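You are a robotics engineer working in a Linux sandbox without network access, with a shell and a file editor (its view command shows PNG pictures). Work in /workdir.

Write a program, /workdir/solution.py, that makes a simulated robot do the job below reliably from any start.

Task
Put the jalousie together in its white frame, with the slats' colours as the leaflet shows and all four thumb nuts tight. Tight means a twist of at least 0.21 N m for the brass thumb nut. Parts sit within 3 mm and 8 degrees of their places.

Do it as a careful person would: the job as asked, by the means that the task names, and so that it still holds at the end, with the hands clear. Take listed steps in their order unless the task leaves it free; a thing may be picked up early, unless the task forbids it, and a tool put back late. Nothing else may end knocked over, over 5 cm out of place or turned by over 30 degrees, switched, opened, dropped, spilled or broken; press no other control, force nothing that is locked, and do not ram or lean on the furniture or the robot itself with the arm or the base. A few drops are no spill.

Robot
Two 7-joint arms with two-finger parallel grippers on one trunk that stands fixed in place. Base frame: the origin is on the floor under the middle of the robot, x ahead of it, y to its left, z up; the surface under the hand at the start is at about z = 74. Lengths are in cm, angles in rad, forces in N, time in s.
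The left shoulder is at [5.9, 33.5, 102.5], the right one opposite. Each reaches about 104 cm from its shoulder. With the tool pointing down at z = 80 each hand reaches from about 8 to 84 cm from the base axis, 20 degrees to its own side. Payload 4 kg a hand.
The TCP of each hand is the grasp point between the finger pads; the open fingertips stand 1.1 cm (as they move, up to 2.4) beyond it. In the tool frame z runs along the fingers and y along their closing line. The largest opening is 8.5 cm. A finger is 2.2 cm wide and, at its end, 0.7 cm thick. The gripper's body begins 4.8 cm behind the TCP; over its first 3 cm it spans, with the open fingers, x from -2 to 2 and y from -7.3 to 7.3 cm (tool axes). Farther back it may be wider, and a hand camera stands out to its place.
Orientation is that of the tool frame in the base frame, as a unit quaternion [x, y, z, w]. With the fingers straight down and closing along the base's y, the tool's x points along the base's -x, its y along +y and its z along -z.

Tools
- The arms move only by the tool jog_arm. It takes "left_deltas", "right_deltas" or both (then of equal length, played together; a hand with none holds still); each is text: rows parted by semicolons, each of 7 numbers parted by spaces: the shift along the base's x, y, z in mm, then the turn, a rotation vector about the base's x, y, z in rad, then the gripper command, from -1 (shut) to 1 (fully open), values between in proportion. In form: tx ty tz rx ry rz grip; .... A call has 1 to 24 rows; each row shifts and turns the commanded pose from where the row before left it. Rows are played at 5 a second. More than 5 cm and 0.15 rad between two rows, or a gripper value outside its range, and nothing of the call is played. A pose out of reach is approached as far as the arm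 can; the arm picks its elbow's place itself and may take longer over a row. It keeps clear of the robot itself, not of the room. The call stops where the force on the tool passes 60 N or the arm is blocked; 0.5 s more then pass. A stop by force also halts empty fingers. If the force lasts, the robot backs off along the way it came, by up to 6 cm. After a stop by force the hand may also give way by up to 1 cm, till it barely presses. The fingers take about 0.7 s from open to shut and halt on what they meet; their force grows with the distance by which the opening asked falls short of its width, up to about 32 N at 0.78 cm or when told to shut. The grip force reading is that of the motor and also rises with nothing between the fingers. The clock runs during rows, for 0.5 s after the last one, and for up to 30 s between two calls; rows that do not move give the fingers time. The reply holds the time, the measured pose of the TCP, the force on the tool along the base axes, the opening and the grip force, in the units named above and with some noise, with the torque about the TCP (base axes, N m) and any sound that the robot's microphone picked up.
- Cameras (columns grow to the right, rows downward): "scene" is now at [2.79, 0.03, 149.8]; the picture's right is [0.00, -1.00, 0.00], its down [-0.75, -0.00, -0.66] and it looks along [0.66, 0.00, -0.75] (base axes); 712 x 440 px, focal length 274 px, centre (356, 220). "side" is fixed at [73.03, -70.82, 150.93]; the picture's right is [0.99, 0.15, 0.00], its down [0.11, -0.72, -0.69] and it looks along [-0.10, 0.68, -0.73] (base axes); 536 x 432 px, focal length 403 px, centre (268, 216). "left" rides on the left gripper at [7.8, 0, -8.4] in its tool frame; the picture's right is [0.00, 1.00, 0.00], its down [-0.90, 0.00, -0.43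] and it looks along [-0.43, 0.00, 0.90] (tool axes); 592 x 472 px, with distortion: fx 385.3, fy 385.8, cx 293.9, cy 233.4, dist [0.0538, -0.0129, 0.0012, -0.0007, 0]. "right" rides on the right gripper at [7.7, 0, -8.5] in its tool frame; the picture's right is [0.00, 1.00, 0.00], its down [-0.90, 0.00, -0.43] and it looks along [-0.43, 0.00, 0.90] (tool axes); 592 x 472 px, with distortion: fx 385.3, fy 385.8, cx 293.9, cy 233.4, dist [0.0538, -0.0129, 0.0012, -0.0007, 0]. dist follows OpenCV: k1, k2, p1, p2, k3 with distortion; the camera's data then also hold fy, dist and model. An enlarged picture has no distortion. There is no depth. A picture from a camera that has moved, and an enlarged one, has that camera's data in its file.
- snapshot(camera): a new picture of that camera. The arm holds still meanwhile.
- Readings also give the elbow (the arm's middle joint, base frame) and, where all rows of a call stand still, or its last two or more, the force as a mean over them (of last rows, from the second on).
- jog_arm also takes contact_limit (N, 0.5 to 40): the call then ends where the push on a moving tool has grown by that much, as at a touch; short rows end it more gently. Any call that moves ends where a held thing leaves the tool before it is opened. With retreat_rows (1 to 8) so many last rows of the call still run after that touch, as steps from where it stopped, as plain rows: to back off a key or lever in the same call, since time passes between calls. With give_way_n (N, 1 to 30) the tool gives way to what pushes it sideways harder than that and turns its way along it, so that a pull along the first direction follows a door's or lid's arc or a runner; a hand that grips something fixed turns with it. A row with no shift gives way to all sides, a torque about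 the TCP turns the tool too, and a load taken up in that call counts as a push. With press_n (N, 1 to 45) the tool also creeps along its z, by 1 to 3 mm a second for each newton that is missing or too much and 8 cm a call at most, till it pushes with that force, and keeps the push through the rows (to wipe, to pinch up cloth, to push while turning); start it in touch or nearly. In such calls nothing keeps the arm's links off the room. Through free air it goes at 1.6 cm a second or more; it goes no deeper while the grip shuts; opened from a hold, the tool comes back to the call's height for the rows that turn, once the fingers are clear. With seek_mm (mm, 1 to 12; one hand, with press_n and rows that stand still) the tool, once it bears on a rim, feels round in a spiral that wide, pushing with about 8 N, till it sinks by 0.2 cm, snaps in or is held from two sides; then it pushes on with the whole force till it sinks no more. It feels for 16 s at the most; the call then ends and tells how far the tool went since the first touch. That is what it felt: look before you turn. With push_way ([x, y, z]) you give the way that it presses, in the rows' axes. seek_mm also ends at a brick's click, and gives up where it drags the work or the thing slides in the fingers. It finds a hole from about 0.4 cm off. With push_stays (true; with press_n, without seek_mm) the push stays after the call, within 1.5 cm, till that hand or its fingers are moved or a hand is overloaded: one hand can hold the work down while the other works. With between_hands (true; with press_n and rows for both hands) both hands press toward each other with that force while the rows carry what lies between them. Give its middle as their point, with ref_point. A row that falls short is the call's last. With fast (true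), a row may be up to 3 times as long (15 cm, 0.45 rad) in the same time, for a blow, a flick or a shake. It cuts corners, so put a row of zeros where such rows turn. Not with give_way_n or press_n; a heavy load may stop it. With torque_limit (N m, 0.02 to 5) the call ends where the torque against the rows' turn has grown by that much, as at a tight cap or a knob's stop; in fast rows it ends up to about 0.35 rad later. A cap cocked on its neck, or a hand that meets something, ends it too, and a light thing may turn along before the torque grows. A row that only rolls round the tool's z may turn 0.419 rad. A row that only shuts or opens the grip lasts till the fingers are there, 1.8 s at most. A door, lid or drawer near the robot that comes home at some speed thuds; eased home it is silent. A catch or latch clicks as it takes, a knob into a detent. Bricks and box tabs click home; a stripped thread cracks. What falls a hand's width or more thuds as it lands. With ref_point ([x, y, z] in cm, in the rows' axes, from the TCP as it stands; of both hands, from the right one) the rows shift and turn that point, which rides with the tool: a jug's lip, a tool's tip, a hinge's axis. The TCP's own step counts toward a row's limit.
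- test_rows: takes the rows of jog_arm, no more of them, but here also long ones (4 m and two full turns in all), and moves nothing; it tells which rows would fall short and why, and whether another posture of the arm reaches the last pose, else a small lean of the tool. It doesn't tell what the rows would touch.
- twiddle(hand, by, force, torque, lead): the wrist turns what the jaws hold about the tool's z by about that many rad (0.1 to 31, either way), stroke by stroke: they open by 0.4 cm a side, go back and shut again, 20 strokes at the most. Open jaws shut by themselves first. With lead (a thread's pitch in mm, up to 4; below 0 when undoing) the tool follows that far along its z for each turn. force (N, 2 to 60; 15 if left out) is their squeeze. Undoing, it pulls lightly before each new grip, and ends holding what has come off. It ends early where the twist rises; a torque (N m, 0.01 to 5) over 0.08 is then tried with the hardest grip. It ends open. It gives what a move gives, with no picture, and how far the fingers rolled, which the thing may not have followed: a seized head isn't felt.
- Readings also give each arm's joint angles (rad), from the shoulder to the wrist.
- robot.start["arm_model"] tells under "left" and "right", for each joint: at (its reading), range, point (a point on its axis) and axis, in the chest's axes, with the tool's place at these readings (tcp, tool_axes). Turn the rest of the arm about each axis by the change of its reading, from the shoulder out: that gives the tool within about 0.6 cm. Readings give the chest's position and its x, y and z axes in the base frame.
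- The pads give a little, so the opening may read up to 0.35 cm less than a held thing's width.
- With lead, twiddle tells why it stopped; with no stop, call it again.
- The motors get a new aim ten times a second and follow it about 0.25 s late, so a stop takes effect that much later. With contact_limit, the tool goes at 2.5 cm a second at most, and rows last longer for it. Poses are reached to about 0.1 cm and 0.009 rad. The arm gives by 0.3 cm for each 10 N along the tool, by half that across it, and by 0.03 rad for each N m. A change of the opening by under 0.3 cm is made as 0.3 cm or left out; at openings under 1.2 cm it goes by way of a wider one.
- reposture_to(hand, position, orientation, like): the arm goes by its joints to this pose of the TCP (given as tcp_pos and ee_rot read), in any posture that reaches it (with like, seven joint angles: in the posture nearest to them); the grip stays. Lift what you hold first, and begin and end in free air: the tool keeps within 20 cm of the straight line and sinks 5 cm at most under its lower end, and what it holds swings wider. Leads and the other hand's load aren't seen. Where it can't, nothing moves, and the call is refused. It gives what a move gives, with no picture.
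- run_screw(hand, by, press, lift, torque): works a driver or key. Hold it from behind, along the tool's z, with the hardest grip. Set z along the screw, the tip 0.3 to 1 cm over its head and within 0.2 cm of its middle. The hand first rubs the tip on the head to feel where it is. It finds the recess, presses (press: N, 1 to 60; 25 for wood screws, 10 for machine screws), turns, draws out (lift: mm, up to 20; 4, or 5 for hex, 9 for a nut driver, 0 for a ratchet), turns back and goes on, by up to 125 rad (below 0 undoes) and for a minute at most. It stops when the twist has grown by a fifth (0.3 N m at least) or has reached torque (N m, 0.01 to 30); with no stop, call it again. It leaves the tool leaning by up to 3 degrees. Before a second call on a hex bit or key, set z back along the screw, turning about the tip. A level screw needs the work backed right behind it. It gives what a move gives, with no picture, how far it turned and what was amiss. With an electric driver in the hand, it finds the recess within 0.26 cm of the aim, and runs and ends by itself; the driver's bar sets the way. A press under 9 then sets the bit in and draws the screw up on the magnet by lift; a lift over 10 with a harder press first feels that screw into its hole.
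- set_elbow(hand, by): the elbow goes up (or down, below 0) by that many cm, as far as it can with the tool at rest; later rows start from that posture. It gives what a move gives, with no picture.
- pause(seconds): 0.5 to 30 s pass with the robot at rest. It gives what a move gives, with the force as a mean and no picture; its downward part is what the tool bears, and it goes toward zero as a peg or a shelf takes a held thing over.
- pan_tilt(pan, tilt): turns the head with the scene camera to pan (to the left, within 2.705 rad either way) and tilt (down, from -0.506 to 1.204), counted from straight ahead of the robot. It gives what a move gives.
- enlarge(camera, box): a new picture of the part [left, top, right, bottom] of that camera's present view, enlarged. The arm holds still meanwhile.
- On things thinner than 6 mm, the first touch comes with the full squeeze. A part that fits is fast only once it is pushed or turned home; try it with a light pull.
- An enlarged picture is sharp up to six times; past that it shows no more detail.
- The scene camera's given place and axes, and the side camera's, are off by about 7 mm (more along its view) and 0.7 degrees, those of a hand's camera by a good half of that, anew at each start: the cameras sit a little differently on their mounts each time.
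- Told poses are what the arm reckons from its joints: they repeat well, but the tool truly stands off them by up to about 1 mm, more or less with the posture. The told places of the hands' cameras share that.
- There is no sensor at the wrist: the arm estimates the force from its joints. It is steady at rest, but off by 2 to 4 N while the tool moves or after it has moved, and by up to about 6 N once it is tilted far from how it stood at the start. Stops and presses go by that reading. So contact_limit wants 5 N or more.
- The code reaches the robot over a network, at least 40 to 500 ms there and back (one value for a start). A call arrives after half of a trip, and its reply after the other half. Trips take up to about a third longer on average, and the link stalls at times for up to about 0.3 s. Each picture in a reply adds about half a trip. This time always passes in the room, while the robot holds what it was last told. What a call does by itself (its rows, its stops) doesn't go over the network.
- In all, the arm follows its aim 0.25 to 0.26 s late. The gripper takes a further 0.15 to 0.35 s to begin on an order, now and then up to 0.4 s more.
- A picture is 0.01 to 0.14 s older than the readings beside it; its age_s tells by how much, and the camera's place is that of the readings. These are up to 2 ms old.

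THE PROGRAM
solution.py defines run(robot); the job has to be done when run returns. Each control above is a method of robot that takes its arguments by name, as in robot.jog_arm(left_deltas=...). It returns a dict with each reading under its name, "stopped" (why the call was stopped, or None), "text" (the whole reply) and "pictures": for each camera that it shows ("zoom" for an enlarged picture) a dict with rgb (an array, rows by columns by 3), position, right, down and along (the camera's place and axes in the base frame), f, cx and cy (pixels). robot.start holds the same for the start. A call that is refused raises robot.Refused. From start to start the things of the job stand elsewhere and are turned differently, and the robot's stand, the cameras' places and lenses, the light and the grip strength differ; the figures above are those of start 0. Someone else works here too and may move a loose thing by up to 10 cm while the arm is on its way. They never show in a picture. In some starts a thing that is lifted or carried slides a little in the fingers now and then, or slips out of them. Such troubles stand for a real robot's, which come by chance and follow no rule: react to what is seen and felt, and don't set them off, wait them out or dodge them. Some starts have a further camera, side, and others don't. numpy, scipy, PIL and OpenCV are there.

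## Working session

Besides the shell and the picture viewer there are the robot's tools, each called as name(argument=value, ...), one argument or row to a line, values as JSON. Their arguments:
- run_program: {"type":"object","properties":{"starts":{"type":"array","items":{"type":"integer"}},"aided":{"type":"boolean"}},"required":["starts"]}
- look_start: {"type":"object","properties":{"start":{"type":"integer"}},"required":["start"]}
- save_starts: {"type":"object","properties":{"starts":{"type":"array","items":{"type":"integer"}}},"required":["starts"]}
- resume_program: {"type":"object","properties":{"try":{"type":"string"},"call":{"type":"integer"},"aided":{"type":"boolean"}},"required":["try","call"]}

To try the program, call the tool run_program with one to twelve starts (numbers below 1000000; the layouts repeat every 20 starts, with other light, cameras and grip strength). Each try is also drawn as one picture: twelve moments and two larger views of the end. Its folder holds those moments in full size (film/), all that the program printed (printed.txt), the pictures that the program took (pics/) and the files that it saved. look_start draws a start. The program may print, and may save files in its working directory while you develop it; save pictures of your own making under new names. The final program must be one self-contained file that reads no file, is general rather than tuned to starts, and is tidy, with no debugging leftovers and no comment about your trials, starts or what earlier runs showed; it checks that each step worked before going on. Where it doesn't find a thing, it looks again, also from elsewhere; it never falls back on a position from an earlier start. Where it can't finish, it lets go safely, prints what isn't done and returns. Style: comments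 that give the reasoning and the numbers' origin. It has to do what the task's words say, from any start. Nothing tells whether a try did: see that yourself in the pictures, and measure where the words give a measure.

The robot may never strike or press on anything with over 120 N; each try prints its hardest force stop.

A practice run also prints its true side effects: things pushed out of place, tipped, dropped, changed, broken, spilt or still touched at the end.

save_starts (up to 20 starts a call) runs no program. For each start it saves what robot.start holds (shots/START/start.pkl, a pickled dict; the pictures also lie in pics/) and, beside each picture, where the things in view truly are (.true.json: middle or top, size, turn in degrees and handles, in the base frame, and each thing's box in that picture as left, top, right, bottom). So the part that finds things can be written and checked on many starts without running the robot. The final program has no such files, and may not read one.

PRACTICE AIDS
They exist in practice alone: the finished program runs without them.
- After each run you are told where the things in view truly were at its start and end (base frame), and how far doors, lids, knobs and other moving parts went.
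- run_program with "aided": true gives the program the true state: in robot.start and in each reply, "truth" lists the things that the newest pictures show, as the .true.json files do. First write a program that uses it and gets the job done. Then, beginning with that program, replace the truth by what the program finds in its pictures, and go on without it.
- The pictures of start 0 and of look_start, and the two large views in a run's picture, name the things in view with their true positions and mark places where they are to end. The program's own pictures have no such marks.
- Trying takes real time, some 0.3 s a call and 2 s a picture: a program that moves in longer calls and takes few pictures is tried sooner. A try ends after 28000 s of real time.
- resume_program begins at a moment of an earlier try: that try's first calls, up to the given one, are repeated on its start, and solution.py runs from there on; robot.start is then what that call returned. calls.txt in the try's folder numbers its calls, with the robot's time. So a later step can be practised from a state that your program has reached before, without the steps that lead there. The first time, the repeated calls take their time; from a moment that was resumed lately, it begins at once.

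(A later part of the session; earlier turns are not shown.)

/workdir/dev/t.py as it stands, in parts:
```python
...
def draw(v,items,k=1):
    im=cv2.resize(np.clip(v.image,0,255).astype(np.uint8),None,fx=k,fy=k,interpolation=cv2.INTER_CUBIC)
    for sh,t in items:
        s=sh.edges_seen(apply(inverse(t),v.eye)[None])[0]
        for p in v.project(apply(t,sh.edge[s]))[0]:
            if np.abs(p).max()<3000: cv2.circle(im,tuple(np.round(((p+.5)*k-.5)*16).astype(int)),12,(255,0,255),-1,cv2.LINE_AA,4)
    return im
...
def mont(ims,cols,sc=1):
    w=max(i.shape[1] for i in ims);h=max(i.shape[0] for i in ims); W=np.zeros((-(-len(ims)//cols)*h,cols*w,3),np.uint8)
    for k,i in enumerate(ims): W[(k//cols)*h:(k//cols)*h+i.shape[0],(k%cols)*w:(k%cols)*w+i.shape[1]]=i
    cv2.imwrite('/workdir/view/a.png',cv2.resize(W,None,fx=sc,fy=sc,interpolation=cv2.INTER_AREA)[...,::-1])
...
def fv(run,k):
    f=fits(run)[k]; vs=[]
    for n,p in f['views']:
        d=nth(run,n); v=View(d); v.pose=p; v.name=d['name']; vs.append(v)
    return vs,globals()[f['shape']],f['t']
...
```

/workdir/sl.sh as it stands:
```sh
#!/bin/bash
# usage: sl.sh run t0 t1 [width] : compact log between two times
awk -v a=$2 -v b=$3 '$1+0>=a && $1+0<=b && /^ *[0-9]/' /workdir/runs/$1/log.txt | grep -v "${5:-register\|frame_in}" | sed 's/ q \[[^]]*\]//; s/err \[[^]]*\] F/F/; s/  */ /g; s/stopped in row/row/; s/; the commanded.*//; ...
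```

```bash
cd /workdir; ./sl.sh 015_start1 140 800 130 | grep -v "nut None\|blobs\|detect nut" | awk 'NR<24 || NR>48' | head -75; echo; ./sl.sh 015_start0 185 200; echo; ./sl.sh 015_start19 100 200 150 frame_in
```

```text
 144.4 plan batten [62.2 -27.1 76.3] 0.1s right cost 4.0 w 2.8 grip [-0.22 0. 1.72][-0. -10. 0.] skew 0 goal [71.35 -5.56 80.04][-
 155.6 detect batten [62.18 -27.06 76.25][-0.2 -0.1 -0. ] (33, [25], [1.0, 1.0]) 0.4s TRUE [62.2, -27.0, 76.3] yaw 0.0 tilt 0 err 
 163.1 feel right short 0.01 F [0.3 0.3 -0.1] 
 164.4 held right gap 2.8 35.3 TRUE [62.2, -27.1, 76.3] yaw 0.0 tilt 0 err [-0.02 0.02 -0.05]
 165.9 feel right short -0.02 F [1.7 -0.2 -2.8] TRUE [62.2, -27.2, 77.5] yaw 0.0 tilt 1 err [0. 0.05 -0.04]
 171.3 gauge [-0.06 -0.18 -0.02 0.04 1.28 -0.29] (36, [26, 27], [0.98, 0.96]) TRUE [71.3, -5.7, 82.8] yaw 89.0 tilt 4 err [-0.09 -
 178.7 feel right short 0.05 F [0.4 0.6 0. ] TRUE [71.4, -5.4, 80.1] yaw 90.0 tilt 6 err [-0.05 -0.16 -0.01]
 182.9 best_of batten [71.32 -5.48 78.71][0.2 0. 89.9] (39, [28, 29], [0.83, 1.0]) 0.3s TRUE [71.3, -5.4, 78.8] yaw 90.0 tilt 0 er
 182.9 seat off 0.09
 182.9 STEP 10 the near batten call 89
 189.7 plan batten [62.2 -32.9 76.3] 0.1s right cost 2.1 w 2.8 grip [-0.22 0. 1.72][-0. -10. 0.] skew 0 goal [56.56 -5.56 79.44][0
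 199.8 detect batten [62.17 -32.87 76.25][-0.4 -0.1 -0. ] (47, [31], [1.0, 1.0]) 0.4s TRUE [62.2, -32.8, 76.3] yaw 0.0 tilt 0 err 
 207.3 feel right short 0.01 F [2. 1. 1.2] 
 208.8 held right gap 2.8 34.7 TRUE [62.2, -32.9, 76.3] yaw 0.0 tilt 0 err [-0.03 -0. -0.05]
 210.4 feel right short -0.02 F [0.9 -0.4 -2.3] TRUE [62.3, -32.8, 77.5] yaw 0.0 tilt 0 err [-0.04 -0.02 -0.01]
 215.7 gauge [-0.05 -0.08 -0.11 -0.14 1.61 -0.05] (50, [32, 33], [1.0, 0.95]) TRUE [56.6, -5.5, 83.0] yaw 90.0 tilt 1 err [-0.09 -
 223.7 feel right short -0.05 F [0.1 -1.9 0.3] TRUE [56.5, -5.4, 79.5] yaw 90.0 tilt 1 err [-0.01 -0.11 -0.12]
 227.6 best_of batten [56.52 -5.53 78.8 ][0.2 -0.1 89.8] (53, [34, 35], [0.75, 1.0]) 0.3s TRUE [56.6, -5.4, 78.8] yaw 90.0 tilt 0 
 227.6 seat off 0.10
 227.6 STEP 11 the far left nut call 113
 247.9 plan nut [62.7 -40.3 75.6] 0.1s right cost 6.5 w 2.5 grip [-0.55 -0.32 2.09][-0. -20. 30.] skew 0 goal [71.37 6.84 80.84][0
 261.0 feel right short -0.00 F [1.4 -1. -1.2] 
 262.4 held right gap 2.52 35.3 TRUE [62.6, -40.3, 75.7] yaw 25.0 tilt 0 err [0.11 0. -0.09]
 452.8 stroke 8 True T [0.18 -0.02 0.08] F [2.3 0.9 -0.5] gap 2.52 20.7 TRUE [71.5, 6.9, 80.5] yaw -179.0 tilt 0 err [
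 460.3 stroke 8 True T [0.07 0.13 -0.02] F [0.1 1.8 -1.2] gap 2.52 20.3 TRUE [71.5, 6.9, 80.4] yaw 121.0 tilt 0 err [-
 469.5 stroke 8 True T [0.22 0.14 0.09] F [1.5 0. 3.8] gap 2.52 20.6 TRUE [71.5, 6.8, 80.4] yaw 60.0 tilt 0 err [-0
 477.4 stroke 8 True T [0.13 -0.26 0.02] F [-0.2 0.3 -1.6] gap 2.52 20.6 TRUE [71.5, 6.8, 80.4] yaw 1.0 tilt 0 err [-0.
 485.0 stroke 8 True T [0.2 0.03 0.07] F [1.6 -0.5 -1. ] gap 2.52 21.1 TRUE [71.5, 6.8, 80.4] yaw -59.0 tilt 0 err [-
 492.8 stroke 8 True T [0.21 -0.08 0.11] F [0.9 0.5 -1. ] gap 2.52 20.5 TRUE [71.5, 6.8, 80.4] yaw -119.0 tilt 0 err [
 500.4 stroke 8 True T [0.2 0.1 0.1] F [2. -0.8 -0.2] gap 2.52 20.5 TRUE [71.5, 6.8, 80.3] yaw -179.0 tilt 0 err [
 508.9 stroke 8 True T [0.1 -0.07 -0.01] F [1.2 0.3 -0.3] gap 2.52 20.6 TRUE [71.5, 6.8, 80.3] yaw 121.0 tilt 0 err [-
 516.6 stroke 8 True T [0.34 0.29 0.12] F [0.1 0.9 -0.7] gap 2.52 21.0 TRUE [71.5, 6.8, 80.3] yaw 61.0 tilt 0 err [-0
 524.1 stroke 8 True T [-0.01 -0.12 0.05] F [0.5 1.1 -0.4] gap 2.52 20.7 TRUE [71.5, 6.8, 80.3] yaw 1.0 tilt 0 err [-0.
 531.8 stroke 8 True T [0.3 0.13 0.08] F [2.2 -0.7 -0.9] gap 2.52 19.9 TRUE [71.5, 6.8, 80.3] yaw -59.0 tilt 0 err [-
 539.4 stroke 8 True T [0.07 0.28 0.04] F [2.2 0.1 -0.5] gap 2.52 20.8 TRUE [71.5, 6.8, 80.2] yaw -119.0 tilt 0 err [
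 547.2 stroke 8 True T [0.15 -0.06 0.05] F [0.4 0.1 -0.6] gap 2.52 20.5 TRUE [71.5, 6.8, 80.2] yaw -180.0 tilt 0 err [
 556.2 stroke 8 True T [0.25 -0.09 0.11] F [0.7 0.5 -1. ] gap 2.52 20.6 TRUE [71.5, 6.8, 80.2] yaw 121.0 tilt 0 err [-
 562.9 STOP row 4 (right hand): the torque grew by the amount asked
 562.9 stroke 8 False T [0.23 -0.36 -0.2 ] F [-0.7 -0.3 -1.3] gap 2.52 19.8 TRUE [71.5, 6.8, 80.2] yaw 99.0 tilt 0 err [-0
 564.2 still T [0.17 -0.17 -0.2 ] F [-0.3 -0.2 -1.2] gap 2.52
 566.8 still T [0.22 -0.28 -0.05] F [-0.2 -0.6 -1.7] gap 3.65
 569.2 STOP row 2 (right hand): the torque grew by the amount asked
 569.2 stroke 5 False T [0.3 -0.01 -0.07] F [1.7 -0.7 -1.2] gap 2.52 21.1 TRUE [71.4, 6.9, 80.2] yaw 99.0 tilt 0 err [-0
 570.5 still T [0.28 -0.13 0.11] F [1.9 0.4 -1.3] gap 2.52
 573.5 still T [0.22 0.03 0.08] F [2. -1.1 -0.8] gap 3.75
 576.1 STOP row 2 (right hand): the torque grew by the amount asked
 576.1 stroke 5 False T [0.06 0.05 0.35] F [2.1 -0.3 -1.6] gap 2.52 16.2 TRUE [71.5, 6.8, 80.2] yaw 98.0 tilt 0 err [-0
 577.4 still T [0.39 0.06 0.31] F [1.3 -1.7 -1.2] gap 2.52
 580.0 still T [0.2 0.07 0.15] F [1.8 -1. -1.2] gap 3.67
 582.7 STOP row 2 (right hand): the torque grew by the amount asked
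 582.7 stroke 5 False T [0.23 -0.04 0.27] F [1.9 -0.8 -0.6] gap 2.52 16.2 TRUE [71.5, 6.8, 80.2] yaw 98.0 tilt 0 err [-0
 584.0 still T [0.06 0.02 0.24] F [1.7 -0.2 -0.5] gap 2.52
 586.7 still T [0.19 0.02 0.11] F [1.2 -0.5 -0.3] gap 3.67
 589.0 STOP row 2 (right hand): the torque grew by the amount asked
 589.0 stroke 5 False T [0.05 0.06 0.3 ] F [1.4 -0.4 1.3] gap 2.55 17.1 TRUE [71.5, 6.9, 80.2] yaw 98.0 tilt 0 err [-0
 590.8 still T [-0.1 0.03 0.34] F [1.2 -0.3 1.4] gap 2.55
 593.2 still T [0.17 0.07 0.11] F [1. -1. 1.4] gap 3.67
 595.9 STOP row 2 (right hand): the torque grew by the amount asked
 595.9 stroke 5 False T [0.15 0.14 0.09] F [1.4 0. -0.4] gap 2.65 19.2 TRUE [71.5, 6.9, 80.2] yaw 98.0 tilt 0 err [-0
 597.2 still T [0.27 0.19 0.16] F [1.8 -0.1 -0.8] gap 2.65
 599.8 still T [0.11 0.28 0.06] F [2.7 0. -0.1] gap 3.67
 602.1 STOP row 2 (right hand): the torque grew by the amount asked
 602.1 stroke 4 False T [0.2 0.08 0. ] F [2.1 0.6 0.4] gap 2.65 16.9 TRUE [71.5, 6.9, 80.2] yaw 98.0 tilt 0 err [-0
 603.6 still T [0.03 0. 0.2 ] F [1.6 0.4 0. ] gap 2.65
 606.1 still T [0.18 0.02 -0.09] F [0.4 -0.2 0.2] gap 3.67
 608.6 STOP row 3 (right hand): the torque grew by the amount asked
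 608.6 stroke 4 False T [0.33 0.14 0.12] F [3.7 0.8 -0.7] gap 2.8 19.9 TRUE [71.5, 6.8, 80.2] yaw 97.0 tilt 0 err [-0
 610.0 still T [0.37 0.1 0.26] F [2.3 0.3 -0.7] gap 2.8
 612.6 still T [0.3 0.15 0.14] F [2.3 -0.4 -0.5] gap 3.73
 615.8 stroke 3 True T [0.25 0.02 0.23] F [-0.4 -1.5 0.1] gap 2.88 21.1 TRUE [71.5, 6.8, 80.2] yaw 97.0 tilt 0 err [-0
 617.1 still T [0.27 0.01 0.22] F [0.5 -0.5 0.1] gap 2.88
 620.0 still T [0.16 0.04 0.05] F [1.3 -0.4 -0.4] gap 3.67
 627.7 stroke 8 True T [-0.03 -0.19 0.1 ] F [-0.4 1.3 -2.2] gap 2.88 21.9 TRUE [71.5, 6.8, 80.2] yaw 97.0 tilt 0 err [-0
 634.4 STOP row 6 (right hand): the torque grew by the amount asked
 634.4 stroke 8 False T [0.28 -0.05 0.19] F [0.9 -1.4 -1.2] gap 2.65 18.8 TRUE [71.5, 6.9, 80.2] yaw 97.0 tilt 0 err [-0

 186.7 feel right short -0.05 F [-0.6 2.8 2.7] TRUE [74.0, -11.4, 78.3] yaw 90.0 tilt 36 err [-0. -0.1 0.32]
 191.8 best_of slat None (26, [23, 24], [0.85, 0.53]) 0.3s 
 191.8 TROUBLE the slat isn't to be seen in its place
 191.8 Traceback (most recent call last):

 104.3 detect slat [55.35 13.79 76.62][-0.7 -0.3 -0.1] (19, [19], [1.0, 0.64]) 0.5s TRUE [55.5, 13.7, 76.8] yaw -90.0 tilt 0 err [-0.15 0.09 -0.18]
 111.8 feel right short -0.06 F [-1.3 0.3 1. ] 
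 113.1 held right gap 0.6 30.9 TRUE [55.5, 13.8, 76.8] yaw -90.0 tilt 1 err [-0.15 -0.01 -0.18]
 115.4 feel right short -0.07 F [-1. 0. -2.2] TRUE [55.5, 13.8, 79.9] yaw -90.0 tilt 1 err [-0.14 0.04 -0.14]
 120.6 register [0.01 0.1 0.01 0.11 -0.08 0.05] (20, [20], [0.92, 0.85])
 120.6 register [0.03 0.01 -0.04 0.24 -0.04 0.21] (21, [21], [0.63, 0.86])
 120.6 gauge [-0.36 -0.59 0.91 -1.15 1.33 -0.1 ] (22, [20, 21], [0.81, 0.92]) TRUE [54.2, -18.8, 81.6] yaw -90.0 tilt 35 err [-0.54 -0.41 0.72]
 120.6 TROUBLE the slat has slid too far in the fingers
 120.6 Traceback (most recent call last):
```

```bash
cd /workdir && tail -14 runs/008_start1/printed.txt | cut -c1-170; echo; tail -16 runs/009_start1/printed.txt | cut -c1-170; sed -n '/^def run/,$p' runs/009_start1/solution.py | cut -c1-220 | tail -22; python3 -c "
exec(open('dev/t.py').read())
ims=[]
for r,k in (('015_start0',26),('015_start19',22)):
    vs,sh,t=fv(r,k); ims+=[draw(v,[(sh,t)]) for v in vs]
mont(ims,2)"
```

```text
0 47 0.04; 1 27 0.03; 2 7 0.00; 3 47 0.05; 4 yaw 26.8 26.8 Tz 0.11 dT 0.09 dF [-1.9  1.9  0.6] gap 2.52 146.0 80.3 None
5 yaw 19.9 20.0 Tz 0.11 dT 0.05 dF [1.1 3.  1.4] gap 2.52 139.0 80.3 None
6 yaw 12.8 12.8 Tz 0.04 dT 0.08 dF [-1.7  1.9 -0.2] gap 2.52 132.0 80.3 None
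7 yaw 65.7 65.7 Tz 0.09 dT 0.00 dF [ 0.   0.4 -0.1] gap 2.52 125.0 80.3 None
8 yaw 58.8 58.8 Tz -0.05 dT 0.02 dF [-0.3  0.1 -0.3] gap 2.52 119.0 80.3 None
9 yaw 51.8 51.8 Tz 0.15 dT 0.00 dF [-0.1  0.4  0. ] gap 2.52 112.0 80.3 None
10 yaw 44.7 44.7 Tz 0.14 dT 0.08 dF [-0.1  0.6  0.5] gap 2.52 104.0 80.3 None
11 yaw 37.6 37.6 Tz 0.03 dT -0.01 dF [-0.6  0.9  0.1] gap 2.52 97.0 80.3 None
12 yaw 30.7 30.7 Tz 0.09 dT 0.01 dF [-3.2  1.4  0. ] gap 2.52 90.0 80.3 None
13 yaw 23.7 23.7 Tz 0.14 dT 0.05 dF [ 1.4  3.1 -0.2] gap 2.52 83.0 80.3 None
14 yaw 16.7 16.7 Tz 0.13 dT 0.04 dF [-1.5  0.9  1.8] gap 2.52 76.0 80.3 None
15 yaw 9.7 9.7 Tz 0.05 dT 0.12 dF [0.6 2.7 0. ] gap 2.52 69.0 80.3 None
16 yaw 62.9 63.0 Tz 0.08 dT -0.03 dF [-0.7  0.5 -0.2] gap 2.52 63.0 80.3 None
17 yaw 55.7 55.8 Tz 0.13 dT 0.03 dF [-0.8 -0.3  0.4] gap 2.52 56.0 80.3 None

0 36 0.03; 1 16 -0.04; 2 -4 0.01; 3 36 -0.04; 4 16 -0.09; 5 -4 -0.02; 6 36 -0.06; 7 16 0.02; 8 -4 -0.02; 9 36 -0.03; 10 16 -0.03; 11 -4 0.07; 12 yaw 36.4 35.8 Tz 0.3 dT 0
13 yaw 30.6 29.5 Tz 0.49 dT 0.26 dF [1.  0.5 0.8] gap 2.55 153.0 80.2 None
14 yaw 24.3 23.7 Tz 0.77 dT 0.67 dF [0.  1.  0.6] gap 2.67 152.0 80.2 None
15 yaw 18.3 17.9 Tz 0.21 dT 0.20 dF [ 1.5  1.4 -0.1] gap 2.75 151.0 80.2 None
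16 yaw 12.6 11.7 Tz 0.26 dT 0.28 dF [-0.5 -0.9 -0.1] gap 2.85 151.0 80.2 None
17 yaw 66.5 65.9 Tz 0.37 dT 0.22 dF [ 4.2  0.6 -0.2] gap 2.88 151.0 80.2 None
18 yaw 59.9 59.9 Tz 0.34 dT 0.19 dF [2.7 0.6 0.3] gap 2.88 151.0 80.2 None
19 yaw 53.9 53.7 Tz 0.26 dT 0.11 dF [ 2.9 -1.3  0.4] gap 2.88 151.0 80.2 None
20 yaw 47.7 47.7 Tz 0.14 dT 0.03 dF [ 2.9 -0.9  0.8] gap 2.8 151.0 80.2 None
21 yaw 41.5 41.8 Tz -0.05 dT -0.12 dF [ 3.9 -0.4  0.6] gap 2.73 151.0 80.2 None
22 yaw 35.3 35.4 Tz -0.21 dT -0.36 dF [ 3.1 -1.6 -0.3] gap 2.6 151.0 80.2 None
23 yaw 30.3 29.7 Tz 0.38 dT 0.11 dF [ 1.7 -0.6 -0.2] gap 2.52 151.0 80.2 None
24 yaw 24.6 23.5 Tz 0.62 dT 0.42 dF [ 1.9 -0.2 -0.1] gap 2.65 150.0 80.2 None
25 yaw 18.5 17.9 Tz 0.78 dT 0.52 dF [ 3.5 -0.4  0.3] gap 2.75 150.0 80.2 None
26 yaw 12.3 11.7 Tz 0.38 dT 0.25 dF [ 0.2 -1.2  1.2] gap 2.8 150.0 80.2 None
27 yaw 66.1 66.2 Tz 0.33 dT 0.16 dF [5.2 1.1 0.1] gap 2.88 150.0 80.2 None
def run(robot):
    b=Bot(robot); h='right'; U=np.array([0,0,1.]); A=np.array([56.5,-17.98,79.28+2.7]); L=25
    def P(yaw): return (A-Rz(yaw)@[.7,0,0],ori(yaw,L))
    def Y():
        R=b.pose(h)[1]; return np.degrees(np.arctan2(R[0,1],-R[1,1]))
    y=56; step=20; n=0
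    for k in range(45):
        if y<15: 
            b.go(h,[P(y+10*i) for i in range(1,7)]); y+=60
        b.go(h,[(N,N,-1)]); y-=step
        b.go(h,[P(y)]+[(N,N)]*3); r=b.r; y1=Y(); b.extra()
        b.go(h,[(N,N,gcmd(3.6))]+[(N,N)]*5); r2=b.r; b.extra()
        dT=r[h+'_torque'][2]-r2[h+'_torque'][2]
        if dT>.16: step=6
        if step==6:
            n+=1
            b.snap('scene'); t=min(things(b.truth,'nut'),key=lambda t:np.linalg.norm(np.array(t['centre'])-A))
            print(k,'yaw %.1f %.1f'%(y1,Y()),'Tz',r[h+'_torque'][2],'dT %.2f'%dT,'dF',(np.array(r[h+'_ft_force'])-r2[h+'_ft_force']).round(1),'gap',r[h+'_finger_gap'],t['yaw'],t['centre'][2],r['stopped'])
            if n>=16: break
        else: print(k,y,'%.2f'%dT,end='; ')
```

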